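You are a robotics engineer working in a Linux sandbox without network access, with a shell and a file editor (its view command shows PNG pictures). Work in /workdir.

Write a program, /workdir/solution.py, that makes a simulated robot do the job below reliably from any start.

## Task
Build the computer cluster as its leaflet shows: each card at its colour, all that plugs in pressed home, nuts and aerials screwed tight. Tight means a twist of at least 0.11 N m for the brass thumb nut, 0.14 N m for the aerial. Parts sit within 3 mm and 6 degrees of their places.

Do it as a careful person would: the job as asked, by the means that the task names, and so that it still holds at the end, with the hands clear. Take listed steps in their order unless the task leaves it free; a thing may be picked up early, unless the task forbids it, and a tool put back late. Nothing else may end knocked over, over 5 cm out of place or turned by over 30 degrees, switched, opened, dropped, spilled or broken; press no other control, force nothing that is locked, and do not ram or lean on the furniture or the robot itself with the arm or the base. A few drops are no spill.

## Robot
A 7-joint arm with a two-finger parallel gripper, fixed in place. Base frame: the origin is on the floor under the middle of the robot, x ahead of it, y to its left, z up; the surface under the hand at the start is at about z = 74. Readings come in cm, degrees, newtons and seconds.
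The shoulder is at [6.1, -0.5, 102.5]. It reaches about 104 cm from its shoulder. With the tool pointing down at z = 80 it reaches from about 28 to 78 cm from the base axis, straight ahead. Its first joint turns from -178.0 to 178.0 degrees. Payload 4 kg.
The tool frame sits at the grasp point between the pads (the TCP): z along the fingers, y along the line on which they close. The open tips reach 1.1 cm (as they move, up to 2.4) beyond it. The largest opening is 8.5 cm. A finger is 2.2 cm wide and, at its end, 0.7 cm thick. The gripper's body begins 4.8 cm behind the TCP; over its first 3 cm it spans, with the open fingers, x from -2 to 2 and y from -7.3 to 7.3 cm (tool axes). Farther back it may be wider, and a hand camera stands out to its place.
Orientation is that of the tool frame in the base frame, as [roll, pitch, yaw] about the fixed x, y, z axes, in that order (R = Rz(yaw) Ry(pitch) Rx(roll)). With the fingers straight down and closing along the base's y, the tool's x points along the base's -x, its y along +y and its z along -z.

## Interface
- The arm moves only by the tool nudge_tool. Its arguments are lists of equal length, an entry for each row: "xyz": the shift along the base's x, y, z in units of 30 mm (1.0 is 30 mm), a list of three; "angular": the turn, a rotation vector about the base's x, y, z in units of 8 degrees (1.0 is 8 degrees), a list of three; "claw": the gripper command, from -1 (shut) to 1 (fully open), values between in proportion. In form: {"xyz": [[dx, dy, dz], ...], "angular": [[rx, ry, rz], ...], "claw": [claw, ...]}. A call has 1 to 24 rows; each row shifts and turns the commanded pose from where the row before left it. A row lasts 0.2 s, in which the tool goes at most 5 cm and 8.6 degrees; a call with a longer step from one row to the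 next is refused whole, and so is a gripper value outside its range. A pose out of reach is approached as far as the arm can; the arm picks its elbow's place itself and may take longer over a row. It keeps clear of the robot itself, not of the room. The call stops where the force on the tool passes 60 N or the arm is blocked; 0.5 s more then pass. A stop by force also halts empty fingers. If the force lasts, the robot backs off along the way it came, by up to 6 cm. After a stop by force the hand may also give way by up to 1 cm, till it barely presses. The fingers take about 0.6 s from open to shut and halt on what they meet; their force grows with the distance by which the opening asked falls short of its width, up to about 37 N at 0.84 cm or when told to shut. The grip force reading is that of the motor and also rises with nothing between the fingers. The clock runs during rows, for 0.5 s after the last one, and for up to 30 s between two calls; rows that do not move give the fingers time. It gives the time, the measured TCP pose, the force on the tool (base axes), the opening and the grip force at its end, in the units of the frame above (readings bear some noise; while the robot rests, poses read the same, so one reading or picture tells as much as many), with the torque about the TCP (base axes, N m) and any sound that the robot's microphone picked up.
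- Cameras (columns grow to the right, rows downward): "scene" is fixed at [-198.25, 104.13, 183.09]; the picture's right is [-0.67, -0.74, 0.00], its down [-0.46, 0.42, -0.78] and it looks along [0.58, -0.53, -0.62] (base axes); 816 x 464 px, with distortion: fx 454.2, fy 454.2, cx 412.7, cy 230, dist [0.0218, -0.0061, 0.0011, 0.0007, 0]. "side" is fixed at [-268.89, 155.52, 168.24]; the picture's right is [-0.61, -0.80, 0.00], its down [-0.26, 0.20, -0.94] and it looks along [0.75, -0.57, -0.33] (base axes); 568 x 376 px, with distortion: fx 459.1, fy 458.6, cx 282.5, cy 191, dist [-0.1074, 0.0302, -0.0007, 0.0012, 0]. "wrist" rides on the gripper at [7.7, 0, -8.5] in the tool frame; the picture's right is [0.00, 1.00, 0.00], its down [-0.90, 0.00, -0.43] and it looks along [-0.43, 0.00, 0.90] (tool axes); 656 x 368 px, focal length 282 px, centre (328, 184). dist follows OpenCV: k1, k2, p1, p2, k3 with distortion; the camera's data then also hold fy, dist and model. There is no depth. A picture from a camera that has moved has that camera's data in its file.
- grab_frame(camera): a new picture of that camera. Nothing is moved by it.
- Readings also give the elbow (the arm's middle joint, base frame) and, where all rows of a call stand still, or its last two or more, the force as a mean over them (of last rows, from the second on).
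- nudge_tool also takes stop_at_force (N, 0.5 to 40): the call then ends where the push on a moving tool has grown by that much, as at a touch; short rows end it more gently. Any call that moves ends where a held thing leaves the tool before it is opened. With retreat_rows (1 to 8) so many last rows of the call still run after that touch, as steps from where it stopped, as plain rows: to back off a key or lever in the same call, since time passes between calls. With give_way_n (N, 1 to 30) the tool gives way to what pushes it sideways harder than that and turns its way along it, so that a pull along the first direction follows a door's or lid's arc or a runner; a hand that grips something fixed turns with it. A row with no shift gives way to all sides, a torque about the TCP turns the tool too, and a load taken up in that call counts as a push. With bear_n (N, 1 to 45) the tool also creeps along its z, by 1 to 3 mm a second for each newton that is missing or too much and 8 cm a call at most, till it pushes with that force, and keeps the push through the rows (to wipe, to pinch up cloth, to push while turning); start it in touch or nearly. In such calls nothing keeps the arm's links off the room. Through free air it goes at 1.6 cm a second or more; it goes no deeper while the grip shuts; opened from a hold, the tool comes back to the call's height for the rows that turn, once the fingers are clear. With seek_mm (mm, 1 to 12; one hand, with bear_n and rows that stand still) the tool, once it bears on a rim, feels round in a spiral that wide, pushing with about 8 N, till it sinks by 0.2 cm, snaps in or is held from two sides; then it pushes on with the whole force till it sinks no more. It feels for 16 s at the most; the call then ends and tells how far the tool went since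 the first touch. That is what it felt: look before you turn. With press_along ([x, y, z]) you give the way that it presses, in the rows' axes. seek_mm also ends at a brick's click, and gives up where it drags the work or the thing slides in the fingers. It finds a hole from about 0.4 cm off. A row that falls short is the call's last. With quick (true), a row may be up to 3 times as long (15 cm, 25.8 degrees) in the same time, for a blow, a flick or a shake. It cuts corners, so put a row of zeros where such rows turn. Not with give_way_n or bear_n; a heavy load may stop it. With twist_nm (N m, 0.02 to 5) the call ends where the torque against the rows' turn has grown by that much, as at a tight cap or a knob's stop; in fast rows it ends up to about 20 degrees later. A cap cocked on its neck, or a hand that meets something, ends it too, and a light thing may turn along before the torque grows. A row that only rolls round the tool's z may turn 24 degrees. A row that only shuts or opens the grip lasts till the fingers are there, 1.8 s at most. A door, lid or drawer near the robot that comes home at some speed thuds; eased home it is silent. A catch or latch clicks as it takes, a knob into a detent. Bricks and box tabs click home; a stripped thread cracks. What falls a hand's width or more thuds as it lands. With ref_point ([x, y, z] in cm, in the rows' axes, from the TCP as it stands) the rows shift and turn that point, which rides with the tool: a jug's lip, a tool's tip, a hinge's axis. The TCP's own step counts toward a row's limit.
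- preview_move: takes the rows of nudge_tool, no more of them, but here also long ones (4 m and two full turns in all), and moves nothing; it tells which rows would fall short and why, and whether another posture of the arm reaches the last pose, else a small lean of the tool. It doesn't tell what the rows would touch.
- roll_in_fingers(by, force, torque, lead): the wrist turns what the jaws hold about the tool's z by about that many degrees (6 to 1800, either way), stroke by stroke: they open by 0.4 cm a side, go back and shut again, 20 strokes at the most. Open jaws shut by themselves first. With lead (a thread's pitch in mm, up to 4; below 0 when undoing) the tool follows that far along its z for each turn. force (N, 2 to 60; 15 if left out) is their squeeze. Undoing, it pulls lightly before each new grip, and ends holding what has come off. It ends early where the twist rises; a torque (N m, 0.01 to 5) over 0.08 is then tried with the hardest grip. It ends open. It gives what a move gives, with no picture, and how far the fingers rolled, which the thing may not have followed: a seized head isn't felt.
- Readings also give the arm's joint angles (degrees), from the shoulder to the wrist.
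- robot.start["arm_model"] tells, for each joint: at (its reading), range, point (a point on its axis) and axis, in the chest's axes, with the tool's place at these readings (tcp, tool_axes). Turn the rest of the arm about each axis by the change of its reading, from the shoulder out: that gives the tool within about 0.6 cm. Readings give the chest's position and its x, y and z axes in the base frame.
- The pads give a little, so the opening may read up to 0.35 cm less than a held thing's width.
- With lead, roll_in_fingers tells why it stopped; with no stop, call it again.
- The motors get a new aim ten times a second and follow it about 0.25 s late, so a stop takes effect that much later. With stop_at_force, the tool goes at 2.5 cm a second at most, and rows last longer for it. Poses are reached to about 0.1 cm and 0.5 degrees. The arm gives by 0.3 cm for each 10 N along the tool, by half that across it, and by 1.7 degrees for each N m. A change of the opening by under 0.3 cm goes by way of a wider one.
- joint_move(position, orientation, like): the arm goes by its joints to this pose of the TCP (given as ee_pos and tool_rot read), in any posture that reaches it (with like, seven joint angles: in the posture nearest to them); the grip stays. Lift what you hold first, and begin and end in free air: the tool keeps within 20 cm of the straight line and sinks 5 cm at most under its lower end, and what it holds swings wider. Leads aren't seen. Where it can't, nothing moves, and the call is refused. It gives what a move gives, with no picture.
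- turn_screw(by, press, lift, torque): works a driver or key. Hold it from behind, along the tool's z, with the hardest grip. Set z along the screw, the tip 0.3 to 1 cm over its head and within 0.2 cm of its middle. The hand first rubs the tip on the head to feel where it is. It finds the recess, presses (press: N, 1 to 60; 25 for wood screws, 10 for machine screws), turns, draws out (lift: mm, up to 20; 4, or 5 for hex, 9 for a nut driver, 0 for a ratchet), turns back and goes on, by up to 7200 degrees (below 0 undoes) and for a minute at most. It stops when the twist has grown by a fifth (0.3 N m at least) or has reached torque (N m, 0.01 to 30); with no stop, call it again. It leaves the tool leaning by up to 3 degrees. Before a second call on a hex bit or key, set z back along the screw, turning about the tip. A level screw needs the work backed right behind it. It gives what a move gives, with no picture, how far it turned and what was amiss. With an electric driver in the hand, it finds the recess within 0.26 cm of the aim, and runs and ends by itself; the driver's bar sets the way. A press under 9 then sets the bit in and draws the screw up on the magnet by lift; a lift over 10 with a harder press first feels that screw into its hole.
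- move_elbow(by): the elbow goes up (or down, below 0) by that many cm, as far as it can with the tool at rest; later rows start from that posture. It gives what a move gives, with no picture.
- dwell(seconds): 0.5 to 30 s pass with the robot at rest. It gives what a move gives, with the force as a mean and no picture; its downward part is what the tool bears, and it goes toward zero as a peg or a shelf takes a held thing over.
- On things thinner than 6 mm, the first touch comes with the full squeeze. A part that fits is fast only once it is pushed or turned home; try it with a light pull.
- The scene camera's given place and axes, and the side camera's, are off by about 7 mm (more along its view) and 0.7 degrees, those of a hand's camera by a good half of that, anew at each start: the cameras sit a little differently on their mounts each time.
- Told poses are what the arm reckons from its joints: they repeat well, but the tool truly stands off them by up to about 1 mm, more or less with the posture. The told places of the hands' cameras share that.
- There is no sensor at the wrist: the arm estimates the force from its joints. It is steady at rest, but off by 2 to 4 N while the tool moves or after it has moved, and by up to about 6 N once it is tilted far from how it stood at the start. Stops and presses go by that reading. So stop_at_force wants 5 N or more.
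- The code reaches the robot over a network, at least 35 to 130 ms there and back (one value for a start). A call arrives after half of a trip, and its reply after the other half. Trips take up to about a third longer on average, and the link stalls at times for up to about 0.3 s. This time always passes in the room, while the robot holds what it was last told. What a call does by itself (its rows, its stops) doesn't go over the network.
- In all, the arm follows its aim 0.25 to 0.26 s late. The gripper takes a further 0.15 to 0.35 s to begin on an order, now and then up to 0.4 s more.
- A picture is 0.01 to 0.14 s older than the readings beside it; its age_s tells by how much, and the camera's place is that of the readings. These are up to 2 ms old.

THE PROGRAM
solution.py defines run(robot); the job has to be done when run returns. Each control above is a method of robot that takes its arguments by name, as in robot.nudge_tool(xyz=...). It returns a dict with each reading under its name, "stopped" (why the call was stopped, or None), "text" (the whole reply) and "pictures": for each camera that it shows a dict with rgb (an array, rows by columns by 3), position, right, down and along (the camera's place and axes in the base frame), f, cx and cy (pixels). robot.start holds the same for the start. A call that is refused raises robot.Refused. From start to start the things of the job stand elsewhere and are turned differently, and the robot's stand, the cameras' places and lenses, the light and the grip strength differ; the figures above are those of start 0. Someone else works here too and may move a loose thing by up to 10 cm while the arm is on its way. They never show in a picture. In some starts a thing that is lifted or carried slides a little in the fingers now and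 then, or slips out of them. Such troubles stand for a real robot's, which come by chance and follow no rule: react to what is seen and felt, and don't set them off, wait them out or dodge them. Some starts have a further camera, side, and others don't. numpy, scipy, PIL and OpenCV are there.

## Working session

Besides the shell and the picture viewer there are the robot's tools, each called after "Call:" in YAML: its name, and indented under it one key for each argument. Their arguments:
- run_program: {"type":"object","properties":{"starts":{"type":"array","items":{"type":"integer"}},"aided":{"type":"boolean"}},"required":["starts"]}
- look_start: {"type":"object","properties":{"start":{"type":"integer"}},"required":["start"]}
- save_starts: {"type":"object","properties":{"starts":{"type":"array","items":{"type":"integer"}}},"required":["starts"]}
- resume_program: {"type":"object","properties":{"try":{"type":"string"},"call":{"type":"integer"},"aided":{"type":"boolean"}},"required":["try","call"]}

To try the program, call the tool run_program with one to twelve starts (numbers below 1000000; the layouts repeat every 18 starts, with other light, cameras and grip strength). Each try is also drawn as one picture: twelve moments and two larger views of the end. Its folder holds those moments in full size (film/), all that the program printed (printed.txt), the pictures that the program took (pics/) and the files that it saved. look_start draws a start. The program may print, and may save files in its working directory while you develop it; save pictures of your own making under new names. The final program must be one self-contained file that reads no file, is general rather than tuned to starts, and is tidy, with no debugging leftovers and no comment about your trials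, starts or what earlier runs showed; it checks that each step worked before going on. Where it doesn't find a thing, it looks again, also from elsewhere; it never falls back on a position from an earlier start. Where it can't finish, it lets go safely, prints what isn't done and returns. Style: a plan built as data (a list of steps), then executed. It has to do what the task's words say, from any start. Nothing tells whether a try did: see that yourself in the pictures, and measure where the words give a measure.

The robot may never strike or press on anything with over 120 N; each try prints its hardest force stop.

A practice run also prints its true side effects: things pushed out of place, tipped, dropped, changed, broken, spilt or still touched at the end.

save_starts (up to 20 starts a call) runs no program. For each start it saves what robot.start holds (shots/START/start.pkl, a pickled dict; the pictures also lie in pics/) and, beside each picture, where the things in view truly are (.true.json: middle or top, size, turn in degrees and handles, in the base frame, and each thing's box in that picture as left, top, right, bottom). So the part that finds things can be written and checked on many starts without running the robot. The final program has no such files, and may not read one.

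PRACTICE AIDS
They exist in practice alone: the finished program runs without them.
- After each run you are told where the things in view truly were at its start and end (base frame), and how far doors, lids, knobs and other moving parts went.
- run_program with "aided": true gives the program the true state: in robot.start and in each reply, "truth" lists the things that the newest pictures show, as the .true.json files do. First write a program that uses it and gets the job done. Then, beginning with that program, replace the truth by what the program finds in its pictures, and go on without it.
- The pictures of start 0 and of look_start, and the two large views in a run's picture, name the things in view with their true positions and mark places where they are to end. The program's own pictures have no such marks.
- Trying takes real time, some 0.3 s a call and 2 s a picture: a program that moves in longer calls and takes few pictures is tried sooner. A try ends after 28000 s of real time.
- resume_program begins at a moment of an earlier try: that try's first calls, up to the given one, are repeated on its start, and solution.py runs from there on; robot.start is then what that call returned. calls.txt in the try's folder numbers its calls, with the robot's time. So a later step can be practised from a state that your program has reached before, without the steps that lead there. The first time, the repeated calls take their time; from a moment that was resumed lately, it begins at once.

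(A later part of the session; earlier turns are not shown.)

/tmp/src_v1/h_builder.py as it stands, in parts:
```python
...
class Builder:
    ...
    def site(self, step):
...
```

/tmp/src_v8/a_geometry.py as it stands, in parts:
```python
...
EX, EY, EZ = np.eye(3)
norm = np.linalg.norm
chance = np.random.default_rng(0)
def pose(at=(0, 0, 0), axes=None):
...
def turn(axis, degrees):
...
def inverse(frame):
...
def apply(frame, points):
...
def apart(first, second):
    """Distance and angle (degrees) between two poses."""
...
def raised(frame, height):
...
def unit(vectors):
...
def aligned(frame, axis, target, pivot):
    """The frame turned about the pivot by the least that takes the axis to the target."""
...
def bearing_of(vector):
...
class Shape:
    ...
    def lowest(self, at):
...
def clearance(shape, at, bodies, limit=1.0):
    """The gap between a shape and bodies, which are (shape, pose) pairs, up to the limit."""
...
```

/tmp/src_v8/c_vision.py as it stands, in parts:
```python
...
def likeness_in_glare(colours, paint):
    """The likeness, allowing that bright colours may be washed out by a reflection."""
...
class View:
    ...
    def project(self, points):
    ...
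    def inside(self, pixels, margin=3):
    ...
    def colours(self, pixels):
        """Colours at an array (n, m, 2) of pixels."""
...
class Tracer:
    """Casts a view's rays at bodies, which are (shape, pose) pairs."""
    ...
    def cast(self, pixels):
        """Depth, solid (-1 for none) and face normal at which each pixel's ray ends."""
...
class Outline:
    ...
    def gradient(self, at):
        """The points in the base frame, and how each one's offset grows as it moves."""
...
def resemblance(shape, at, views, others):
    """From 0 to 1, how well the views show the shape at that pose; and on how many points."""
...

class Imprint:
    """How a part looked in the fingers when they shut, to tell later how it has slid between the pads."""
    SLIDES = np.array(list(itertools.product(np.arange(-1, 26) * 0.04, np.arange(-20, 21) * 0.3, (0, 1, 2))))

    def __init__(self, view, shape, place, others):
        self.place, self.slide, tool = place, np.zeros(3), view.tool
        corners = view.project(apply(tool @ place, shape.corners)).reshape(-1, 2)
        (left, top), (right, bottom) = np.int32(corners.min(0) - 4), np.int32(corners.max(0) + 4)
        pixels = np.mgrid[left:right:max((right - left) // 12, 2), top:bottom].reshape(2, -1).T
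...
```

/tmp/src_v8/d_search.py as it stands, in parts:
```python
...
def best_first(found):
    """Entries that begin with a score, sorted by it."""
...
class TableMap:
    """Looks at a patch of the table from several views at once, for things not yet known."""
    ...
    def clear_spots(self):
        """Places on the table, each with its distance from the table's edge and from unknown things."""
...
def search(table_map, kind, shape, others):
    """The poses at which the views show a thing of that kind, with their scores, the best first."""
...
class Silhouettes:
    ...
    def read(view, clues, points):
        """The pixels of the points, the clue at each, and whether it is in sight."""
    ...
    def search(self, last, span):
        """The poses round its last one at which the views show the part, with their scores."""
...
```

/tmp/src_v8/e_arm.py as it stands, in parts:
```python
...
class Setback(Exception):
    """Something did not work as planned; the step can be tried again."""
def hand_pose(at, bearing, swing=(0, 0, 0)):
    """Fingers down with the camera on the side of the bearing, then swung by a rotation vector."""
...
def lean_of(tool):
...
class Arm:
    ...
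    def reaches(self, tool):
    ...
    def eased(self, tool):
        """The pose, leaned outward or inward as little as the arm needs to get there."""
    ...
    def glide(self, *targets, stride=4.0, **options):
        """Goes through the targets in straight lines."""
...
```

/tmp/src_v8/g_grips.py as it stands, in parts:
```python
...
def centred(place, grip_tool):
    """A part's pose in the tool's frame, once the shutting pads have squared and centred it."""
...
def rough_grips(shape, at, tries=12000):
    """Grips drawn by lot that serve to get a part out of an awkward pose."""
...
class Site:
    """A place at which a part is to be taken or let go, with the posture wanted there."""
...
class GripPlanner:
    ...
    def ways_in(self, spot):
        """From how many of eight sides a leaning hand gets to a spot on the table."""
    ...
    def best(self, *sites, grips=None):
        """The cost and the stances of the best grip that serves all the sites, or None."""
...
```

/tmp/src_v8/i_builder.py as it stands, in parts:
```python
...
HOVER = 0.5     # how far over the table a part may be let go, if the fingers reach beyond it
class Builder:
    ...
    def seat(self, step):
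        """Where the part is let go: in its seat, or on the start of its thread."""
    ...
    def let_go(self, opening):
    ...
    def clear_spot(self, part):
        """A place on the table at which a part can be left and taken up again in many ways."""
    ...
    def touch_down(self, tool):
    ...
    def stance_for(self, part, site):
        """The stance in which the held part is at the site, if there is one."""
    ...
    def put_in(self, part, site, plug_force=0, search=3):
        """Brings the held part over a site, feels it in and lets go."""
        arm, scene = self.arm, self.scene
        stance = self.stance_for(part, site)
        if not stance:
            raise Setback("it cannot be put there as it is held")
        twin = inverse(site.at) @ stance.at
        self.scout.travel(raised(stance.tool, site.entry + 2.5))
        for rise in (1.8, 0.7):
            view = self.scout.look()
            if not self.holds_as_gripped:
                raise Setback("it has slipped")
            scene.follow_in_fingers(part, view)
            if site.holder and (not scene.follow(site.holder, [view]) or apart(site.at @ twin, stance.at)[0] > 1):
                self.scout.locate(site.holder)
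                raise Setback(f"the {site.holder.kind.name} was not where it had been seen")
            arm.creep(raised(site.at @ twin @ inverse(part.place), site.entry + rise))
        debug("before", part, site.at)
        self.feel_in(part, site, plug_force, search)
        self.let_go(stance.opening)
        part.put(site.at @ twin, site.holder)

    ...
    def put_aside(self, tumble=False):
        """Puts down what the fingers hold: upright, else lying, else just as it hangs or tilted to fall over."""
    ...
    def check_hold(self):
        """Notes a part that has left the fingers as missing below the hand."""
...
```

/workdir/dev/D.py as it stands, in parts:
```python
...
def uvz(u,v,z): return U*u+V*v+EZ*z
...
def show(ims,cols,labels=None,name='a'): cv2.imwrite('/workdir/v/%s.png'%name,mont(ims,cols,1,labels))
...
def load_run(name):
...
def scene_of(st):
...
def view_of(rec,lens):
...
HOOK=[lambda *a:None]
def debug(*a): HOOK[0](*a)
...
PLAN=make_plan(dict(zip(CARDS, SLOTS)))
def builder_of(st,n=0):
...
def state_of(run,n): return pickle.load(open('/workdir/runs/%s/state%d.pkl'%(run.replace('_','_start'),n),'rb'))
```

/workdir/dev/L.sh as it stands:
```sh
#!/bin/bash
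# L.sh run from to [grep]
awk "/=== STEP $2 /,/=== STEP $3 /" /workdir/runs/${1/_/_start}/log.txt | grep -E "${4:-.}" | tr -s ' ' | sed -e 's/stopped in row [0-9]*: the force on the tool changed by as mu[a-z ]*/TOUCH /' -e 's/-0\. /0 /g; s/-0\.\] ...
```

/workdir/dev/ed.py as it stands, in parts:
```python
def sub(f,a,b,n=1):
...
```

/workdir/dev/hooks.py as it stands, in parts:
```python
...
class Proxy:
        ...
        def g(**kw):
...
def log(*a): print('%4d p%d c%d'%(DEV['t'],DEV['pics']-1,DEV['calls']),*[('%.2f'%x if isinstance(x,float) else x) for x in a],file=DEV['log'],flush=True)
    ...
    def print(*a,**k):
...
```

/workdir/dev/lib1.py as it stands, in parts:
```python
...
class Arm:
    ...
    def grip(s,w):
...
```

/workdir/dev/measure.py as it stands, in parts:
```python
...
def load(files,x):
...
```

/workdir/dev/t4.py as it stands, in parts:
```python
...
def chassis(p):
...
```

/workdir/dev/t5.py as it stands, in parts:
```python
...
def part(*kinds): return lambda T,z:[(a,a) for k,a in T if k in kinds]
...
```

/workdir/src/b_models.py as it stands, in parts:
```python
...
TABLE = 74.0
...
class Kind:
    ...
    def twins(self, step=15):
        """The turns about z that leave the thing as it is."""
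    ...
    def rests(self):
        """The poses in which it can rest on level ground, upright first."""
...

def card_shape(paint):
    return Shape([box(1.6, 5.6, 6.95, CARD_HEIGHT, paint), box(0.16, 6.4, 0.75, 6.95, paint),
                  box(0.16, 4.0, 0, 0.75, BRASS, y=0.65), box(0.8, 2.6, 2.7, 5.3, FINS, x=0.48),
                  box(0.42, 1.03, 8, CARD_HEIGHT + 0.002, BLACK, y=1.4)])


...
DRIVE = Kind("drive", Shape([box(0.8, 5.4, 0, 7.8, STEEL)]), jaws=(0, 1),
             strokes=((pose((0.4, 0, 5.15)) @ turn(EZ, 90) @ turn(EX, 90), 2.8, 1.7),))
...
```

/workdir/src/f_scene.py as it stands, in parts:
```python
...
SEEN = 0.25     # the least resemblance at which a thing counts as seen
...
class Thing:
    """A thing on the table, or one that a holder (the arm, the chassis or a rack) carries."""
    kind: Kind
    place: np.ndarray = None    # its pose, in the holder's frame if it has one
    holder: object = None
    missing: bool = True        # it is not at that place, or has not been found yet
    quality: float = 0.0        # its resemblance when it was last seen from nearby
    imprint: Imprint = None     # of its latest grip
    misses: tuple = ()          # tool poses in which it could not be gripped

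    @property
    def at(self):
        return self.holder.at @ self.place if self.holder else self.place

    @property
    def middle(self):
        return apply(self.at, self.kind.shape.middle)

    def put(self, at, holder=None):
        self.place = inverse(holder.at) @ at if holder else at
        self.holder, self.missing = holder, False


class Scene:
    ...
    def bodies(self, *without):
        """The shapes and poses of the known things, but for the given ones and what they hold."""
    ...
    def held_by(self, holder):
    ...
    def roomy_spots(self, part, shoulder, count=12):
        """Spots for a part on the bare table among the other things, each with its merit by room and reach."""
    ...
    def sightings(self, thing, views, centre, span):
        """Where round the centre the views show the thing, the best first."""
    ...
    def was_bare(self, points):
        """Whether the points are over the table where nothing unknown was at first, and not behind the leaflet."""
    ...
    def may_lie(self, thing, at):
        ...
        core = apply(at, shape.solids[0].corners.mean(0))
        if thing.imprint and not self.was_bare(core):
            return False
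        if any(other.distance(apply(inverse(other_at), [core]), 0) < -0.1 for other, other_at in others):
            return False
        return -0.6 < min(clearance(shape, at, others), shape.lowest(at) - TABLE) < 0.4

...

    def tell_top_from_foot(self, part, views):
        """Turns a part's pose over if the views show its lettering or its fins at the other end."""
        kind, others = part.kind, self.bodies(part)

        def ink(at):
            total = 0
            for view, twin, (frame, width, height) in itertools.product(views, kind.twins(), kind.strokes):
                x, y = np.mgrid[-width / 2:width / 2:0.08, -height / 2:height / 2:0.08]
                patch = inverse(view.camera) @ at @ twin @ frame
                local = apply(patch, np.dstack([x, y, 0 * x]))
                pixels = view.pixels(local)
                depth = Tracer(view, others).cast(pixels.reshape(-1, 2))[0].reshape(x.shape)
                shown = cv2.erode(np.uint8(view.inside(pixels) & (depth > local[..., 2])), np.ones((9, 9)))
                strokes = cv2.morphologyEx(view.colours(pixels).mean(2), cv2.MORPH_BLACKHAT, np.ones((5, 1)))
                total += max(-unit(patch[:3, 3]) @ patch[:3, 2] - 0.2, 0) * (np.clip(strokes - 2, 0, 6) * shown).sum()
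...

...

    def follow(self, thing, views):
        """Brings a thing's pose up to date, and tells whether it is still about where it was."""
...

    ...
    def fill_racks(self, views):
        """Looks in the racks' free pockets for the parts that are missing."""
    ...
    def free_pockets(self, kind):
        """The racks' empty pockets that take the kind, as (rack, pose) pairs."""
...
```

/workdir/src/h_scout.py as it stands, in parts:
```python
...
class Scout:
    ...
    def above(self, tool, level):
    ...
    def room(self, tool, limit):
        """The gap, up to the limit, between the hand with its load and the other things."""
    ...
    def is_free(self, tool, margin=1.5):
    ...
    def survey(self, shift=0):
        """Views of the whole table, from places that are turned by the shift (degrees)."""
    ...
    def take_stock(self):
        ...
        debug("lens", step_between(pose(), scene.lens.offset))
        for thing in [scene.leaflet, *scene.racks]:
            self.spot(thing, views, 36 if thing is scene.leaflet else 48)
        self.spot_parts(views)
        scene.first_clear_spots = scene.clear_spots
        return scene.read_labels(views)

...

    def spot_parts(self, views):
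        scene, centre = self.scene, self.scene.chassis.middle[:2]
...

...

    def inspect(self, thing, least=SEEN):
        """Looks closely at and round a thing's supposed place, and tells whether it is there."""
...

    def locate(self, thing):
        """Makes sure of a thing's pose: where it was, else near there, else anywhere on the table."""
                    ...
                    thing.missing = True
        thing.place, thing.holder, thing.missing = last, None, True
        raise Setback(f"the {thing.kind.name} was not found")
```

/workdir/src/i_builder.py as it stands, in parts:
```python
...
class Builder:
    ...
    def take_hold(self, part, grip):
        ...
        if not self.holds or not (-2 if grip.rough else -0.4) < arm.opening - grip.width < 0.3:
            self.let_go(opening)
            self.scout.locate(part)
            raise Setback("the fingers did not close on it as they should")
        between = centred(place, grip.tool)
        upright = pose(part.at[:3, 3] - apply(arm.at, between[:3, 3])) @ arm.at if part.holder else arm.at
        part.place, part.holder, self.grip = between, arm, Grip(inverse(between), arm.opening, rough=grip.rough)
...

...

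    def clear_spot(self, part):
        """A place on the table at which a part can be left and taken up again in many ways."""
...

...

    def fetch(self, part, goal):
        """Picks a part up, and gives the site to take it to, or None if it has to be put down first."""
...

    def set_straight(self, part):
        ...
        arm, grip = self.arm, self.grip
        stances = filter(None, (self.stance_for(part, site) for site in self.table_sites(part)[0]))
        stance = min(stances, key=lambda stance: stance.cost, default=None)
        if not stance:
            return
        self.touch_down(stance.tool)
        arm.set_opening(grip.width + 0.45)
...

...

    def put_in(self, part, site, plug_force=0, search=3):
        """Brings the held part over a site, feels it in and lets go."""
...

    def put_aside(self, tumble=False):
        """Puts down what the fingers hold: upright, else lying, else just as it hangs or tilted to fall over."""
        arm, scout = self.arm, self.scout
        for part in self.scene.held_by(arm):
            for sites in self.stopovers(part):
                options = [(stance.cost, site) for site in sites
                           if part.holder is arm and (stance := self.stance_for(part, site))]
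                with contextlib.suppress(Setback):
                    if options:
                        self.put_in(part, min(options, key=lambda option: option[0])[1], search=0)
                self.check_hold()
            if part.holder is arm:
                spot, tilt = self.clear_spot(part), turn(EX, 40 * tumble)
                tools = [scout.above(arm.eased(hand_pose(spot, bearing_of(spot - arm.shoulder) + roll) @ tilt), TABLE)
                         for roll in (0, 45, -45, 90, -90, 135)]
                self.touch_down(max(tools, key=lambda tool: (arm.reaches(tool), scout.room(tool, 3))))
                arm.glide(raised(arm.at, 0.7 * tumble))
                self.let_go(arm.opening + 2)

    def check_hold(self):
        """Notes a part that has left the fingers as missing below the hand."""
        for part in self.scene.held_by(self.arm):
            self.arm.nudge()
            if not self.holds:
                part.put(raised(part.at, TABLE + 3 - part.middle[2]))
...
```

View /workdir/v/a.png

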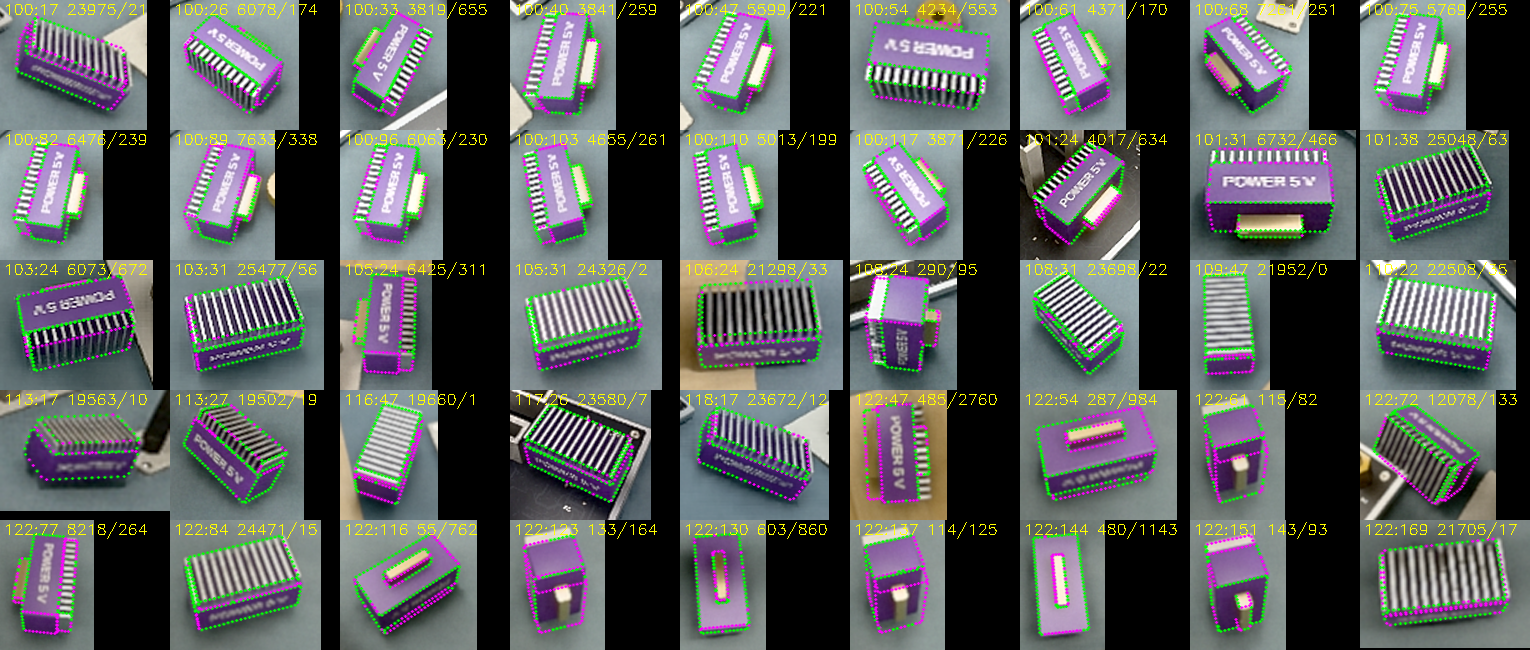

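```bash
cd /workdir/dev; cat > w5.py <<'E'
from D import *
import re
if not os.path.exists('../data/flip.pkl'):
  C=[]
  for d in sorted(glob.glob('/workdir/runs/01[6789]_*')):
    if not os.path.exists(d+'/views.pkl'): continue
    r=os.path.basename(d); M=[m for l in open(d+'/log.txt') if (m:=re.search(r' p(\d+) c\d+ inspect (power|radio) module ([\d.]+)',l))]
    L=load_run(r)
    for m in M:
        p=int(m[1]); k=int(m[2]=='radio'); st=L[p+1]['state']; t=st['things'][7+k]
        if t['holder'] is None and not t['missing']: C.append((r[-3:],p,k,st,L[p-(2 if t['imprint'] else 1):p+1]))
    del L
  pickle.dump(C,open('../data/flip.pkl','wb'))
C=pickle.load(open('../data/flip.pkl','rb'))
def painted(shape,at,views,others):
    total=0
    for view in views:
        corners=view.project(apply(at,shape.solids[0].corners))
        grid=np.stack(np.meshgrid(*np.linspace(corners.min(0),corners.max(0),40).T),-1).reshape(-1,2)
        own=(Tracer(view,[(shape,at)]+others).cast(grid)[1]==0)&view.inside(grid)
        total+=(likeness_in_glare(view.colours(grid[None])[0],shape.paints[0,:3])-0.5)@own
    return total
for K in (0,1):
  for r,p,k,st,recs in C:
    if k!=K: continue
    s=scene_of(st); part=s.parts[k]; V=[view_of(x,s.lens) for x in recs]; sh=part.kind.shape
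    over=part.at@pose(2*sh.solids[0].corners.mean(0))@turn(EX,180)
    R=[]; HOOK[0]=lambda *a:R.append(a); at=part.at
    if not k: s.tell_top_from_foot(part,V)
    d=painted(sh,at,V,s.bodies(part))-painted(sh,over,V,s.bodies(part))
    print(('%d'%d if at[2,2]>.9 else '[%s:%d z%d %d %s]'%(r,p,round(at[2,2]),d,'%d'%(R[0][2]-R[0][3]) if R else '')),end=' ')
  print()
E
python w5.py
```

```text
Traceback (most recent call last):
  File "/workdir/dev/w5.py", line 11, in <module>
    if t['holder'] is None and not t['missing']: C.append((r[-3:],p,k,st,L[p-(2 if t['imprint'] else 1):p+1]))
                                                                                   ~^^^^^^^^^^^
KeyError: 'imprint'
```

```bash
cd /workdir/dev; sed -i "s/t\['imprint'\]/t.get('imprint')/" w5.py; python w5.py
```

```text
339 398 370 [100:26 z0 102 5904] [100:33 z0 46 3164] [100:40 z0 70 3581] [100:47 z0 120 5378] [100:54 z0 82 3681] [100:61 z0 39 4201] [100:68 z0 125 7010] [100:75 z0 116 5514] [100:82 z0 121 6236] [100:89 z0 125 7295] [100:96 z0 120 5833] [100:103 z0 67 4394] [100:110 z0 68 4814] [100:117 z0 45 3644] 191 [101:24 z0 -14 3383] [101:31 z0 25 6266] 190 305 249 [103:24 z0 2 5400] 362 285 [105:24 z0 92 6113] 658 361 549 269 428 [108:24 z0 -20 195] 246 561 857 [110:15 z0 28 2559] 596 216 302 271 [113:27 z1 417 19483] 252 332 372 672 182 520 216 174 405 326 607 [122:47 z0 50 -2275] [122:54 z-1 439 -696] [122:61 z0 -268 32] [122:72 z1 199 11945] [122:77 z0 112 7954] 658 [122:116 z-1 370 -707] [122:123 z0 -275 -31] [122:130 z-1 668 -256] [122:137 z0 -281 -11] [122:144 z-1 496 -662] [122:151 z0 255 49] 838 401 441 175 490 358 
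131 125 170 [100:132 z0 26 ] [100:139 z0 64 ] 189 127 126 [102:31 z-1 227 ] [102:35 z-1 109 ] [102:39 z-1 108 ] [102:46 z0 118 ] 307 205 129 [104:139 z0 85 ] [104:146 z0 60 ] 311 229 268 152 122 [107:25 z0 51 ] 225 203 203 264 161 [110:40 z0 -32 ] [110:45 z0 88 ] 314 111 [111:33 z0 7 ] [111:40 z1 192 ] 129 214 124 197 138 143 218 167 [117:45 z-1 29 ] [117:52 z0 24 ] 288 137 122 125 204 [122:179 z0 11 ] [122:186 z1 102 ] 265 215 150 130 153 176 
```

```bash
cd /workdir/dev; grep -h " ink " ../runs/01[89]*/log.txt | awk '{printf "%d/%d ",$6,$7}'; echo; cat > e19.py <<'E'
from ed import *
between('f','    def tell_top_from_foot','    def follow(','''    def tell_top_from_foot(self, part, views):
        """Turns a part's pose over if its paint and its lettering or fins show better that way."""
        shape, others = part.kind.shape, self.bodies(part)

        def merit(at):
            return resemblance(shape, at, views, others)[0] + sum(
                4 * paint_shown(shape, at, view, others) + strokes_shown(part.kind, at, view, others) / 6000
                for view in views)

        over = part.at @ pose(2 * shape.solids[0].corners.mean(0)) @ turn(EX, 180)
        debug("ink", part, 100 * (merit(part.at) - merit(over)))
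        part.put(max(part.at, over, key=merit))

''')
sub('c','''class Imprint:''','''def paint_shown(shape, at, view, others):
    """From -0.5 to 0.5, how far a view has the paint of the shape's first solid where that should show."""
    corners = view.project(apply(at, shape.solids[0].corners))
    grid = np.stack(np.meshgrid(*np.linspace(corners.min(0), corners.max(0), 40).T), -1).reshape(-1, 2)
    own = (Tracer(view, [(shape, at)] + others).cast(grid)[1] == 0) & view.inside(grid)
    return np.mean(own * (likeness_in_glare(view.colours(grid[None])[0], shape.paints[0, :3]) - 0.5))


def strokes_shown(kind, at, view, others):
    """How much of fine dark strokes a view has where a kind of thing has them."""
    total = 0
    for twin, (frame, width, height) in itertools.product(kind.twins(), kind.strokes):
        x, y = np.mgrid[-width / 2:width / 2:0.08, -height / 2:height / 2:0.08]
        patch = inverse(view.camera) @ at @ twin @ frame
        local = apply(patch, np.dstack([x, y, 0 * x]))
        pixels = view.pixels(local)
        depth = Tracer(view, others).cast(pixels.reshape(-1, 2))[0].reshape(x.shape)
        shown = cv2.erode(np.uint8(view.inside(pixels) & (depth > local[..., 2])), np.ones((9, 9)))
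        strokes = cv2.morphologyEx(view.colours(pixels).mean(2), cv2.MORPH_BLACKHAT, np.ones((5, 1)))
        total += max(-unit(patch[:3, 3]) @ patch[:3, 2] - 0.2, 0) * (np.clip(strokes - 2, 0, 6) * shown).sum()
    return total


class Imprint:''')
# stock taking
sub('h','''        for thing in [scene.leaflet, *scene.racks]:
            self.spot(thing, views, 36 if thing is scene.leaflet else 48)
        self.spot_parts(views)
''','''        for shift in (8, -8, None):
            if self.spot_fixtures(views) or shift is None:
                break
            views += self.survey(shift)
        self.spot_parts(views)
''')
between('h','    def spot_parts','    def inspect','''    def spot_fixtures(self, views):
        """Notes the leaflet and the racks, and tells whether all of them are known."""
        scene = self.scene
        return all([self.spot(scene.leaflet, views, 36, 1.4 * SEEN)]
                   + [self.spot(holder, views, 48, 1.4 * SEEN) for holder in scene.racks])

    def spot_parts(self, views):
        scene, centre = self.scene, self.scene.chassis.middle[:2]
        scene.fill_racks(views)
        for part in scene.parts:
            self.spot(part, views, 52, (1.4 if part.imprint else 0.7) * SEEN)
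        scene.clear_spots = TableMap(views, scene.bodies(), centre - 45, centre + 45).clear_spots()

    def spot(self, thing, views, span, least):
        """Notes a missing thing where the views show it best round the chassis, and tells whether it is known."""
        for score, at in self.scene.sightings(thing, views, self.scene.chassis.middle, span)[:1] if thing.missing else ():
            if score > least:
                thing.put(at)
            debug("spot", thing, score, at)
        return not thing.missing

''')
# phantoms
sub('f','''    misses: tuple = ()          # tool poses in which it could not be gripped
''','''    misses: tuple = ()          # tool poses in which it could not be gripped
    blanks: tuple = ()          # points at which it seemed to be, but the fingers closed on nothing
    stops: tuple = ()           # points from which it has been picked up
''')
sub('f','''        if thing.imprint and not self.was_bare(core):
            return False
''','''        if thing.imprint and not self.was_bare(core):
            return False
        if sum(norm(apply(at, shape.middle) - blank) < 2 for blank in thing.blanks) > 2:
            return False
''')
sub('h','''        thing.place, thing.holder, thing.missing = last, None, True
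        raise''','''        thing.place, thing.holder, thing.missing, thing.blanks = last, None, True, ()
        raise''')
sub('i','''            self.let_go(opening)
            self.scout.locate(part)
''','''            part.blanks += () if self.holds else (part.middle,)
            self.let_go(opening)
            self.scout.locate(part)
''')
sub('i','''        between = centred(place, grip.tool)
''','''        part.stops += (part.middle,)
        between = centred(place, grip.tool)
''')
# routes
sub('b','''

def card_shape''','''
    def settled(self, at):
        """The rest on the table that is nearest to a pose."""
        up = max((at[:3, :3] @ (rest @ twin)[2, :3] for rest in self.rests for twin in self.twins()), key=EZ.dot)
        at = aligned(at, up, EZ, apply(at, self.shape.middle))
        return raised(at, TABLE - self.shape.lowest(at))


def card_shape''')
between('i','    def clear_spot(','    def fetch','''    def clear_spots(self, part, count):
        """Places on the table at which a part can be left and taken up again, the handiest and least used first."""
        planner = self.planner(part)
        spots = best_first(
            (merit + 0.8 * planner.ways_in(spot) - 0.4 * sum(norm(spot - stop[:2]) < 5 for stop in part.stops), spot)
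            for merit, spot in self.scene.roomy_spots(part, self.arm.shoulder))
        return [np.r_[spot, TABLE] for _, spot in spots[:count]]

    def table_sites(self, part, spot):
        """The sites on a spot at which a part is upright, and those at which it lies."""
        others = self.scene.bodies(part)
        upright, *lying = [[Site(at) for at in (pose(spot) @ turn(EZ, yaw) @ rest for yaw in range(0, 360, 45))
                            if clearance(part.kind.shape, at, others) > 0.5] for rest in part.kind.rests]
        return upright, sorted(sum(lying, []), key=lambda site: round(apply(site.at, part.kind.shape.middle)[2], 1))

    def stopovers(self, part):
        """The sites at which a part can be left on its way, in groups: upright ones, and ones where it lies."""
        upright, lying = zip(*(self.table_sites(part, spot) for spot in self.clear_spots(part, 6)))
        pockets = [Site(inverse(holder.at) @ at, holder, holder.kind.shape.high[2] + TABLE - at[2, 3])
                   for holder, at in self.scene.free_pockets(part.kind)]
        return upright if part.kind.stands else (pockets,), lying

    def route(self, part, goal):
        """The stance in which to grip a part, and the site to take it to: the goal, or one on the way there."""
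        planner, start = self.planner(part), Site(part.at, misses=part.misses)
        direct = planner.best(start, goal)
        if direct and (lean_of(direct[2].tool) < 20 or not part.kind.stands):
            return direct, goal
        anyhow = planner.best(start)
        if not anyhow:
            return planner.best(start, grips=rough_grips(part.kind.shape, part.at)), None
        upright, lying = self.stopovers(part)

        def moves(source, sites):
            return [(chosen[0], chosen, site) for site in sites if (chosen := planner.best(source, site))]

        def choices():
            yield from (moves(start, sites) for sites in (*upright[:3], [goal]))
            turns = []
            for sites in lying:
                turns.append(moves(start, (Site(raised(site.at, HOVER)) for site in sites
                                           if np.greater(apart(site.at, start.at), (3, 20)).any())))
                yield [(cost + onward[0], chosen, site) for cost, chosen, site in turns[-1]
                       for onward in moves(Site(raised(site.at, -HOVER)), [goal, *upright[0][::1 + part.kind.stands]])]
            yield from ([move for move in group if move[2].at[2, :3] @ start.at[2, :3] < 0.9] for group in turns)
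            yield [(0, anyhow, None)]

        return min(next(filter(None, choices())), key=lambda move: move[0])[1:]

''')
sub('i','''        stances = filter(None, (self.stance_for(part, site) for site in self.table_sites(part)[0]))
        stance = min(stances, key=lambda stance: stance.cost, default=None)
        if not stance:
            return
''','''        site = self.first_usable(part, (self.table_sites(part, spot)[0] for spot in self.clear_spots(part, 3)))
        if not site:
            return
        stance = self.stance_for(part, site)
''')
sub('i','''    def put_in(self''','''    def first_usable(self, part, groups):
        """The best site for the held part in the first group of sites that has one, or None."""
        for sites in groups:
            options = [(-stance.cost, site) for site in sites if (stance := self.stance_for(part, site))]
            if options:
                return best_first(options)[0][1]
        return None

    def put_in(self''')
between('i','    def put_aside','    def check_hold','''    def put_aside(self, tumble=False):
        """Puts down what the fingers hold: upright, else lying, else just as it hangs or tilted to fall over."""
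        arm = self.arm
        for part in self.scene.held_by(arm):
            for groups in self.stopovers(part):
                with contextlib.suppress(Setback):
                    if part.holder is arm and (site := self.first_usable(part, groups[:3])):
                        self.put_in(part, site, search=0)
                self.check_hold()
            if part.holder is arm:
                self.touch_down(self.pose_to_leave(part, 40 * tumble))
                arm.glide(raised(arm.at, 0.7 * tumble))
                self.let_go(arm.opening + 2)

    def pose_to_leave(self, part, tilt):
        """A free pose of the tilted tool in which the held part meets the table, if may be to lie well for a grip."""
        arm, scout, planner = self.arm, self.scout, self.planner(part)
        tools = [scout.above(arm.eased(hand_pose(spot, bearing_of(spot - arm.shoulder) + roll) @ turn(EX, tilt)), TABLE)
                 for spot in self.clear_spots(part, 4) for roll in chance.permutation(range(-135, 136, 45))]
        tools.sort(key=lambda tool: (not arm.reaches(tool), -scout.room(tool, 2)))
        return next((tool for tool in tools if arm.reaches(tool) and scout.is_free(tool, 1)
                     and planner.best(Site(part.kind.settled(tool @ part.place)))), tools[0])

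''')
E
grep -q paint_shown ../src/c_vision.py || python e19.py
cat > w6.py <<'E'
from D import *
C=pickle.load(open('../data/flip.pkl','rb'))
for r,p,k,st,recs in C:
    if k: continue
    s=scene_of(st); part=s.parts[k]; V=[view_of(x,s.lens) for x in recs]; R=[]; HOOK[0]=lambda *a:R.append(a); s.tell_top_from_foot(part,V)
    print('%d'%R[0][2] if R[0][2]>30 else '[%s:%d %d]'%(r,p,R[0][2]),end=' ')
import re
for d in sorted(glob.glob('/workdir/runs/018_*')):
    r=os.path.basename(d); M=[m for l in open(d+'/log.txt') if (m:=re.search(r' p(\d+) c\d+ ink drive ([\d.]+) ([\d.]+)',l))]
    L=M and load_run(r)
    for m in M:
        p=int(m[1]); s=scene_of(L[p+1]['state']); P=[q for q in s.parts if q.kind is DRIVE and not q.holder and not q.missing]
        if P: R=[]; s.tell_top_from_foot(P[0],[view_of(x,s.lens) for x in L[p-2:p+1]]); print('D %.1f (%.1f)'%(R[0][2],abs(float(m[2])-float(m[3]))/60),end=' ')
E
python w6.py
```

```text
13/161 2578/245 199/2403 33/136 25/12 132/54 401/455 805/643 725/730 157/25 140/159 19/19 60/199 74/36 9/15 102/45 126/18 0/0 251/14 
387 415 401 140 71 92 132 96 90 165 134 149 167 142 103 113 84 360 66 129 496 376 380 101 545 355 136 601 406 520 366 437 [108:24 3] 482 403 605 65 556 341 364 382 461 358 404 376 519 367 573 365 360 408 378 461 [122:47 -18] 103 [122:61 -60] 274 179 605 94 [122:123 -60] 178 [122:137 -65] 129 68 602 390 415 344 441 406 D 2.2 (2.5) D 37.6 (38.9) D 36.9 (36.7) D 1.4 (1.7) D 1.0 (1.3) D 1.4 (2.7) D 3.7 (2.2) D 1.0 (0.0) D 0.7 (0.6) D 4.2 (1.0) D 0.4 (0.0) D 3.9 (4.0) 
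```

```bash
cd /workdir/dev; cat > w7.py <<'E'
from D import *
rng=np.random.default_rng(int(sys.argv[1])); N=int(sys.argv[2]); STEPS=list(map(int,sys.argv[3:]))
RUNS=['019_%d'%k for k in range(118,128) if k!=126]+['018_%d'%k for k in range(109,118)]
for it in range(N):
    r=RUNS[rng.integers(len(RUNS))] if it%2 else rng.choice(['019_121','019_127','019_118','019_124']); n=STEPS[it//2%len(STEPS)]
    try: b=builder_of(state_of(r,n),int(r[4:]))
    except FileNotFoundError: continue
    s=b.scene; step=PLAN[n]; part=[p for p in s.parts if p.kind is step.kind and p.holder is not s.chassis][0]; k=part.kind; goal=b.seat(step)
    H=np.array([apply(q,k.shape.middle)[2] for q in k.rests]); w=H**-2.; w[0]=0
    while True:
        rest=k.rests[rng.choice(len(H),p=w/w.sum())]; at=pose(s.chassis.at[:3,3]+uvz(rng.uniform(-38,38),rng.uniform(-19,19),0))@turn(EZ,rng.uniform(0,360))@rest
        if clearance(k.shape,at,s.bodies(part))>.1: break
    part.put(at); res=''; t=time.time()
    for i in range(10):
        c,site=b.route(part,goal)
        if not c: res+=' NONE'; break
        part.put(c[1].at); part.stops+=(part.middle,)
        if site is None:
            res+=' R' if c[1].grip.rough else ' ANY'; b.arm.at=c[1].tool; b.arm.opening=c[1].grip.width; b.grip=c[1].grip; part.put(part.at,b.arm)
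            site=next(filter(None,(b.first_usable(part,g[:3]) for g in b.stopovers(part))),None)
            if site: part.put(b.stance_for(part,site).at,site.holder); res+='s'
            else: part.put(k.settled(b.pose_to_leave(part,0)@part.place))
            continue
        res+=' %s%.0f'%('G' if site is goal else 'U' if site.at[2,2]>.99 else 'L',c[0])
        if site is goal: break
        part.put(raised(c[2].at,0 if site.at[2,2]>.99 else -HOVER),site.holder)
    print(r,n,k.name,np.round(rest[2,:3],1),np.round(apply(inverse(s.chassis.at),at[:3,3])[:2]),res,'%.0fs'%(time.time()-t),flush=True)
E
(timeout 560 python w7.py 1 40 8 9 6 7 14 16 > /tmp/a.txt 2>&1 &  timeout 560 python w7.py 2 40 5 2 17 12 3 0 > /tmp/b.txt 2>&1; wait); cat /tmp/a.txt /tmp/b.txt | tr -s ' '
```

```text
019_127 8 green card [-1. 0. 0.] [-22. 15.] R L3 G8 6s
018_109 8 green card [0. 1. 0.] [18. -4.] ANYs L3 G4 49s
019_127 9 blue card [1. 0. 0.1] [39. 14.] R G9 3s
018_114 9 blue card [1. 0. 0.1] [-21. 21.] L4 G9 2s
019_124 6 red card [1. 0. 0.1] [-17. -24.] G9 0s
018_115 6 red card [1. 0. 0.1] [22. 23.] G9 0s
019_121 7 yellow card [1. 0. 0.1] [-43. -11.] L4 G10 2s
019_127 7 yellow card [-0. -1. 0.] [-14. -11.] G11 3s
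019_124 14 boot stick [-1. 0. 0.] [ 17. -14.] L3 G12 3s
019_122 14 boot stick [-1. 0. 0.] [19. -4.] L9 G12 3s
019_118 16 boot stick [0. 1. 0.] [-24. -9.] L1 G9 5s
019_124 16 boot stick [-1. 0. 0.] [ 1. -15.] L3 G12 3s
019_118 8 green card [-1. 0. 0.] [-21. -7.] L4 G8 3s
019_121 8 green card [-1. 0. 0.] [-27. 22.] G11 0s
019_124 9 blue card [0. 1. 0.] [-18. 15.] L5 L7 G11 53s
019_124 9 blue card [-1. 0. 0.] [-24. -19.] L11 G3 7s
019_127 6 red card [-1. 0. 0.] [-19. -19.] L3 G8 2s
018_109 6 red card [1. 0. 0.1] [ 3. -19.] G8 0s
019_118 7 yellow card [1. 0. 0.1] [-34. 19.] R G3 4s
018_112 7 yellow card [1. 0. 0.1] [-32. 11.] L5 G8 2s
019_124 14 boot stick [0. 1. 0.] [ -1. -15.] G8 0s
019_120 14 boot stick [0. 1. 0.] [-31. 18.] L3 U5 G1 6s
019_124 16 boot stick [-1. 0. 0.] [-33. -2.] L3 G12 3s
018_117 16 boot stick [-1. 0. 0.] [-21. -5.] L3 G12 3s
019_127 8 green card [1. 0. 0.1] [ 32. -18.] L4 G9 3s
018_111 8 green card [1. 0. 0.1] [ 5. -19.] G8 0s
019_118 9 blue card [1. 0. 0.1] [ -2. -11.] G8 0s
019_118 9 blue card [1. 0. 0.1] [-18. 15.] R G8 3s
019_127 6 red card [1. 0. 0.1] [ 8. 20.] U9 G2 1s
018_115 6 red card [-1. 0. 0.] [-28. -11.] L3 G9 6s
019_118 7 yellow card [1. 0. 0.1] [-36. -2.] G10 0s
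018_113 7 yellow card [-1. 0. 0.] [-33. -9.] L4 G8 3s
019_127 14 boot stick [-0. 0. -1.] [-35. 12.] L5 G8 4s
018_117 14 boot stick [-1. 0. 0.] [-25. -18.] G14 0s
019_118 16 boot stick [0. 1. 0.] [24. -1.] L2 G9 5s
019_119 16 boot stick [-1. 0. 0.] [27. 14.] L3 U9 G1 5s
019_127 8 green card [1. 0. 0.1] [18. 16.] L5 G9 2s
018_117 8 green card [-1. 0. 0.] [30. 19.] R L4 G11 5s
019_124 9 blue card [ 0. 0. -1.] [-35. -17.] L7 G11 9s
018_113 9 blue card [1. 0. 0.1] [ 9. 13.] L5 G9 3s
019_124 5 drive [-1. 0. 0.] [-38. 9.] NONE 3s
019_122 5 drive [-1. 0. 0.] [-25. -1.] G11 0s
019_121 2 dust filter [1. 0. 0.] [-34. 17.] R L3 U10 G1 7s
018_117 2 dust filter [1. 0. 0.] [-27. -6.] L3 U10 G1 3s
019_124 17 aerial [ 0.7 0.7 -0. ] [ 40. -14.] L1 U8 G1 4s
018_117 17 aerial [ 0.7 0.7 -0. ] [ 8. 14.] L1 U8 G1 5s
019_124 12 thumb nut [-0. 0. -1.] [ 18. -17.] L6 U6 G1 7s
018_111 12 thumb nut [-0. 0. -1.] [-21. -18.] L6 U7 G2 13s
019_127 3 fan [-1. 0. 0.] [ 11. -15.] U7 G3 3s
018_114 3 fan [-1. 0. 0.] [20. 7.] L3 U6 G4 5s
019_124 0 power module [1. 0. 0.] [37. 7.] L2 U5 G2 10s
019_122 0 power module [0. 0.6 0.8] [-23. -18.] G3 0s
019_121 5 drive [-1. 0. 0.] [-37. -4.] U10 G2 1s
019_122 5 drive [-1. 0. 0.] [25. -8.] L3 G11 3s
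019_121 2 dust filter [1. 0. 0.] [-17. 13.] L7 G11 4s
018_109 2 dust filter [1. 0. 0.] [ 0. 17.] L4 G11 2s
019_127 17 aerial [ 0.7 0.7 -0. ] [19. 16.] U9 G1 1s
019_127 17 aerial [ 0.7 0.7 -0. ] [-17. -9.] U9 G1 1s
019_118 12 thumb nut [ 1. -0.3 0. ] [34. -1.] L4 U7 G1 8s
019_124 12 thumb nut [-0. 0. -1.] [-30. 17.] L6 U6 G1 6s
019_124 3 fan [-1. 0. 0.] [31. 15.] L5 U6 G3 7s
018_112 3 fan [-1. 0. 0.] [32. -4.] U6 G3 3s
019_124 0 power module [0. 0.6 0.8] [36. 4.] U4 G2 3s
018_117 0 power module [-0. 0. -1.] [-29. -4.] L5 U4 G2 12s
019_118 5 drive [-1. 0. 0.] [-18. -3.] G12 0s
019_119 5 drive [-1. 0. 0.] [-22. 16.] L3 G11 2s
019_124 2 dust filter [1. 0. 0.] [-29. 2.] L3 U10 G1 4s
019_127 2 dust filter [1. 0. 0.] [-1. 18.] L3 G11 2s
019_127 17 aerial [ 0.7 0.7 -0. ] [ 7. -18.] U9 G1 1s
019_121 17 aerial [ 0.7 0.7 -0. ] [23. 19.] R L1 U8 G1 8s
019_121 12 thumb nut [-0. 0. -1.] [ 5. -16.] L7 G7 5s
019_123 12 thumb nut [-0. 0. -1.] [-26. -1.] L8 G7 2s
019_121 3 fan [-1. 0. 0.] [-4. 17.] U6 G3 3s
019_120 3 fan [-1. 0. 0.] [21. 2.] R U9 G3 6s
019_124 0 power module [-0. 0. -1.] [ 21. -18.] L5 U5 G2 17s
018_117 0 power module [-0. 0. -1.] [17. 16.] L6 U6 G2 7s
019_127 5 drive [-1. 0. 0.] [-1. 11.] L4 G11 3s
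018_113 5 drive [-1. 0. 0.] [-24. -8.] L3 G11 3s
019_124 2 dust filter [1. 0. 0.] [-28. 19.] NONE 2s
019_124 2 dust filter [1. 0. 0.] [21. -9.] L3 U10 G1 5s
```

```bash
cd /workdir/dev; ./L.sh 019_123 6 7 | head -32 | cut -c1-140; echo; ./L.sh 019_127 7 8 | grep -v "follow [a-z]* card" | cut -c1-140; echo; ./L.sh 019_126 4 10 | grep -B5 -A1 SETB | cut -c1-140
```

```text
 311 p49 === STEP 6 red card real 459 cpu 40 mem 260
 311 p49 plan red card cost 2.32 w1.6 grip [0. .98 7.15] lean3 roll-19 open2.4 c0.58 | lean0 roll-3 open3.4 c0.03 goal [41.91 40.26]
 315 p50 follow green card .46 d [-.01 .03 0] [0 -.3 0.] ERR [0. .15 -.05] yaw0 tilt3/3
 315 p50 follow blue card .49 d [-.01 .05 0] [-.1 -.1 -.3] ERR [.03 .14 -.04] yaw-0 tilt3/3
 315 p50 follow red card .46 d [-.06 .01 0.] [0. .2 .4] ERR [.08 .12 -.04] yaw0 tilt3/3
 320 p50 gripped red card 1.60 1.60
 325 p52 imprint [0. 0. 0.] -.08 -.00 -.00
 325 p52 held red card .20 d [0. 0. 0.] [0. 0. 0.] ERR [.26 .33 1.36] yaw1 tilt0/13
 325 p52 follow chassis .53 d [.03 .04 0.] [0 0 0] ERR [.04 .11 -.04] yaw-0 tilt0/0
 329 p53 imprint [0. 0. 0.] -.03 .07 -.00
 329 p53 held red card .24 d [0 0 0.] [0 0 0.] ERR [.23 .4 1.31] yaw1 tilt0/12
 329 p53 follow chassis .50 d [-.01 0. -.01] [0. 0. 0.] ERR [.02 .11 -.05] yaw-0 tilt0/0
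 331 p53 before red card [-.07 .06 5.01] ERR [.19 .42 1.34] yaw1 tilt0/13
 332 p53 seek red card [-.06 .06 4.96] TOUCH - - F [.8, -.5, -.9] w 1.60 j7 -7.60 ERR [.2 .42 1.39] yaw1 tilt0/13
 333 p53 SETBACK red card it did not go in
 345 p54 follow red card .01 d [-.06 -.05 0.] [-.4 -.4 -.9] ERR [-2.55 1.41 3.28] yaw-87 tilt1/90 [-.02 -.01 0 0. .01 .01 0. 0. 0]
 348 p54 SETBACK red card it did not settle upright
 355 p57 inspect red card .55 at [30.11 31.25 74.88] [-1. 0. -.04] d [0. 0 0] [0 0. 0] ERR [.11 .05 -.02] yaw-7 tilt92/93 [0. .55]
 355 p57 plan red card cost 4.54 w5.6 grip [-.25 0. 7.65] lean2 roll89 open7.4 c0.22 | lean0 roll-60 open7.4 c0.05 [-1. 0. 0.] [32.73 32.67]
 373 p58 follow red card .50 d [-.04 -.01 0.] [0 0 -.1] ERR [.06 .04 -.02] yaw-7 tilt92/93
 380 p58 gripped red card 5.60 5.60
 387 p60 imprint [0. -.6 0.] .57 .57 -.39
 387 p60 held red card .33 d [-.02 0. .08] [0 -.6 0] ERR [-.04 .08 -.04] yaw34 tilt89/90
 391 p61 imprint [0. -.6 0.] .57 .57 -.39
 391 p61 held red card .35 d [0. 0 0.] [0 0 0] ERR [.07 .11 -.09] yaw-45 tilt90/91
 393 p61 before red card [.02 .02 1.67] ERR [.07 .17 -.07] yaw-30 tilt90/91
 406 p64 inspect red card .55 at [28.53 32.61 74.93] [-1. 0. -.06] d [.01 0 0.] [0 0 0.] ERR [.03 .01 .03] yaw-1 tilt93/93 [.55]
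 406 p64 plan red card cost 9.59 w5.6 grip [0. 0. 7.65] lean33 roll91 open7.4 c1.02 | lean60 roll-120 open7.4 c5.19 goal [41.93 40.3]
 423 p65 follow red card .49 d [-.02 -.01 0] [0. 0. .1] ERR [.01 0 .03] yaw-1 tilt93/93
 431 p65 gripped red card 5.60 5.60
 433 p66 ! nudge_tool - stopped in row 5: the held thing left the tool; the commande [23.87, 32.47, 79.45] [.2, 2.2, -2.1] .00
 433 p66 SETBACK red card stopped in row 5: the held thing left the tool; the commanded pose is now the measured one

 358 p54 === STEP 7 yellow card real 544 cpu 42 mem 261
 358 p54 plan yellow card cost 3.76 w1.6 grip [0. 0 7.4] lean3 roll-19 open2.4 c0.70 | lean0 roll5 open2.1 c1.63 goal [51.09 37.72]
 367 p55 gripped yellow card 1.60 1.60
 372 p57 imprint [0. -.3 0.] .65 .65 -.17
 372 p57 held yellow card .39 d [-.05 -.06 0] [.4 -.3 0] ERR [-.08 -.12 .02] yaw-0 tilt1/1
 372 p57 follow chassis .66 d [.02 .01 .01] [0 0. 0.] ERR [.03 -.01 -.05] yaw-0 tilt0/0
 377 p58 imprint [.04 -.6 0.] .66 .66 .16
 377 p58 held yellow card .44 d [-.05 -.01 .04] [0. -.3 .1] ERR [-.09 -.15 -.11] yaw-0 tilt0/0
 377 p58 follow chassis .60 d [.01 -.01 -.01] [0. 0. 0] ERR [.04 -.02 -.06] yaw-0 tilt0/0
 379 p58 before yellow card [-.04 .11 5.06] ERR [-.08 -.14 -.02] yaw-0 tilt1/1
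 381 p58 seek yellow card [-.08 -.03 4.04] TOUCH - - F [-.3, -1.1, 1.6] w 1.60 j7 10.40 ERR [-.1 -.16 -.04] yaw-0 tilt1/1
 382 p58 SETBACK yellow card it did not go in
 397 p59 gripped yellow card 1.60 1.60
 403 p61 imprint [0. -.3 0.] .53 .53 -.16
 403 p61 held yellow card .50 d [-.05 .01 0.] [-.2 -.3 -.1] ERR [.01 .01 0] yaw-0 tilt0/0
 403 p61 follow chassis .66 d [0 .03 0] [0. 0. 0.] ERR [.04 .01 -.06] yaw-0 tilt0/0
 406 p62 imprint [0. .6 0.] .55 .55 .32
 406 p62 held yellow card .48 d [.15 .01 0] [-.1 .9 0] ERR [.04 .02 .01] yaw-0 tilt1/1
 406 p62 follow chassis .60 d [0. -.01 .02] [0 0 -.1] ERR [.04 -.01 -.04] yaw-0 tilt0/0
 408 p62 before yellow card [-.04 -.07 4.99] ERR [.01 .03 .02] yaw-1 tilt0/1
 413 p62 seek yellow card [.05 .05 .55] TOUCH - - F [1.1, .5, -1.6] w 1.60 j7 9.70 ERR [.08 .03 -.02] yaw-1 tilt0/0
 415 p62 seek yellow card [.1 .1 .06] snap - F [-7.5, -5.5, 29.6] w 1.60 j7 9.70 ERR [.03 -.02 -.01] yaw-1 tilt0/0
 420 p63 follow chassis .58 d [-.02 .01 0] [0 0 0] ERR [.02 0. -.04] yaw-0 tilt0/0
 420 p63 confirm yellow card .58 d [0 0. -.02] [0 .4 .3] ERR [-.05 0 -.09] yaw-0 tilt0/0
 420 p63 === STEP 8 green card real 645 cpu 46 mem 261

 317 p44 confirm drive .44 d [0 0 -.05] [.1 0 .4] ERR [-.03 -.03 -.15] yaw0 tilt0/0
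 317 p44 === STEP 5 drive real 491 cpu 53 mem 252
 317 p44 plan drive cost 1.46 w0.8 grip [0. 0 6.] lean0 roll11 open2.6 c0.00 | lean0 roll-9 open1.3 c0.77 goal [46.88 36.42]
 320 p45 follow drive .39 d [-.03 .04 0] [0 .6 .9] ERR [-.05 -.04 -.02] yaw1 tilt0/0
 326 p45 gripped drive .80 .81
 328 p46 SETBACK drive it cannot be put there as it is held
 328 p46 ! nudge_tool - stopped in row 1: the held thing left the tool; the commande [59.29, 34.78, 85.75] [1.7, .4, -2.0] .00
--
 420 p65 imprint [.04 -.3 0.] .51 .51 .42
 420 p65 held red card .35 d [-.01 .23 .08] [-1.6 0 .1] ERR [-.15 -.21 -.43] yaw0 tilt1/0
 420 p65 follow chassis .57 d [0 .01 0] [0. 0. 0] ERR [-.05 -.07 -.05] yaw0 tilt0/0
 422 p65 before red card [.08 -.05 4.93] ERR [-.12 -.25 -.43] yaw0 tilt0/1
 424 p65 seek red card [.07 -.01 3.86] TOUCH - - F [1.2, .5, -.4] w 1.61 j7 -19.70 ERR [-.14 -.14 -.41] yaw0 tilt0/1
 425 p65 SETBACK red card it did not go in
 440 p66 follow red card .37 d [-.02 .26 0] [0. 2. .3] ERR [.1 .08 -.03] yaw0 tilt2/3 [.21 .24 .25 .28 .37 .36 .36 .16 .15]
--
 570 p91 confirm green card .57 d [0 0. -.06] [0 -.2 0.] ERR [-.09 -.02 -.14] yaw0 tilt0/1
 570 p91 === STEP 9 blue card real 812 cpu 67 mem 252
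 570 p91 plan blue card cost 3.15 w1.6 grip [0. 0 7.4] lean3 roll-30 open3.4 c0.08 | lean0 roll-15 open2.1 c1.64 goal [43.9 41.18]
 573 p92 follow blue card .56 d [-.02 0 0.] [0. .3 0] ERR [-.02 -.01 -.02] yaw0 tilt3/3
 579 p92 gripped blue card 1.60 1.61
 581 p93 SETBACK blue card it cannot be put there as it is held
 581 p93 ! nudge_tool - stopped in row 1: the held thing left the tool; the commande [23.06, 68.24, 87.19] [1.1, .2, -1.1] .00
```

```bash
cd /workdir/dev; python - <<'E'
from ed import *
s=open('../src/i_builder.py').read()
if 'slipped out' not in s: sub('i','raise Setback("it cannot be put there as it is held")','raise Setback("it cannot be put there as it is held" if self.holds else "it has slipped out")')
E
cat > w8.py <<'E'
from D import *
ims=[];lab=[]
for n in map(int,sys.argv[1:]):
    im=pickle.load(open('../shots/%d/start.pkl'%n,'rb'))['pictures']['wrist']['rgb']; g=im.astype(np.float32).mean(2)
    hp=g-cv2.GaussianBlur(g,(0,0),1.5); gr=norm(np.gradient(g),axis=0); g2=norm(np.gradient(cv2.GaussianBlur(g,(0,0),2)),axis=0)
    ims.append(cv2.resize(np.ascontiguousarray(im[::-1,::-1,::-1]),None,fx=.4,fy=.4,interpolation=cv2.INTER_AREA)); lab.append('%d n%.1f s%.2f'%(n,np.median(abs(hp))*1.48,np.percentile(gr,99.7)/np.percentile(g2,99.7)))
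show(ims,6,lab)
E
python w8.py $(seq 200 219) 0 1 2 3
```

```text
(no output)
```

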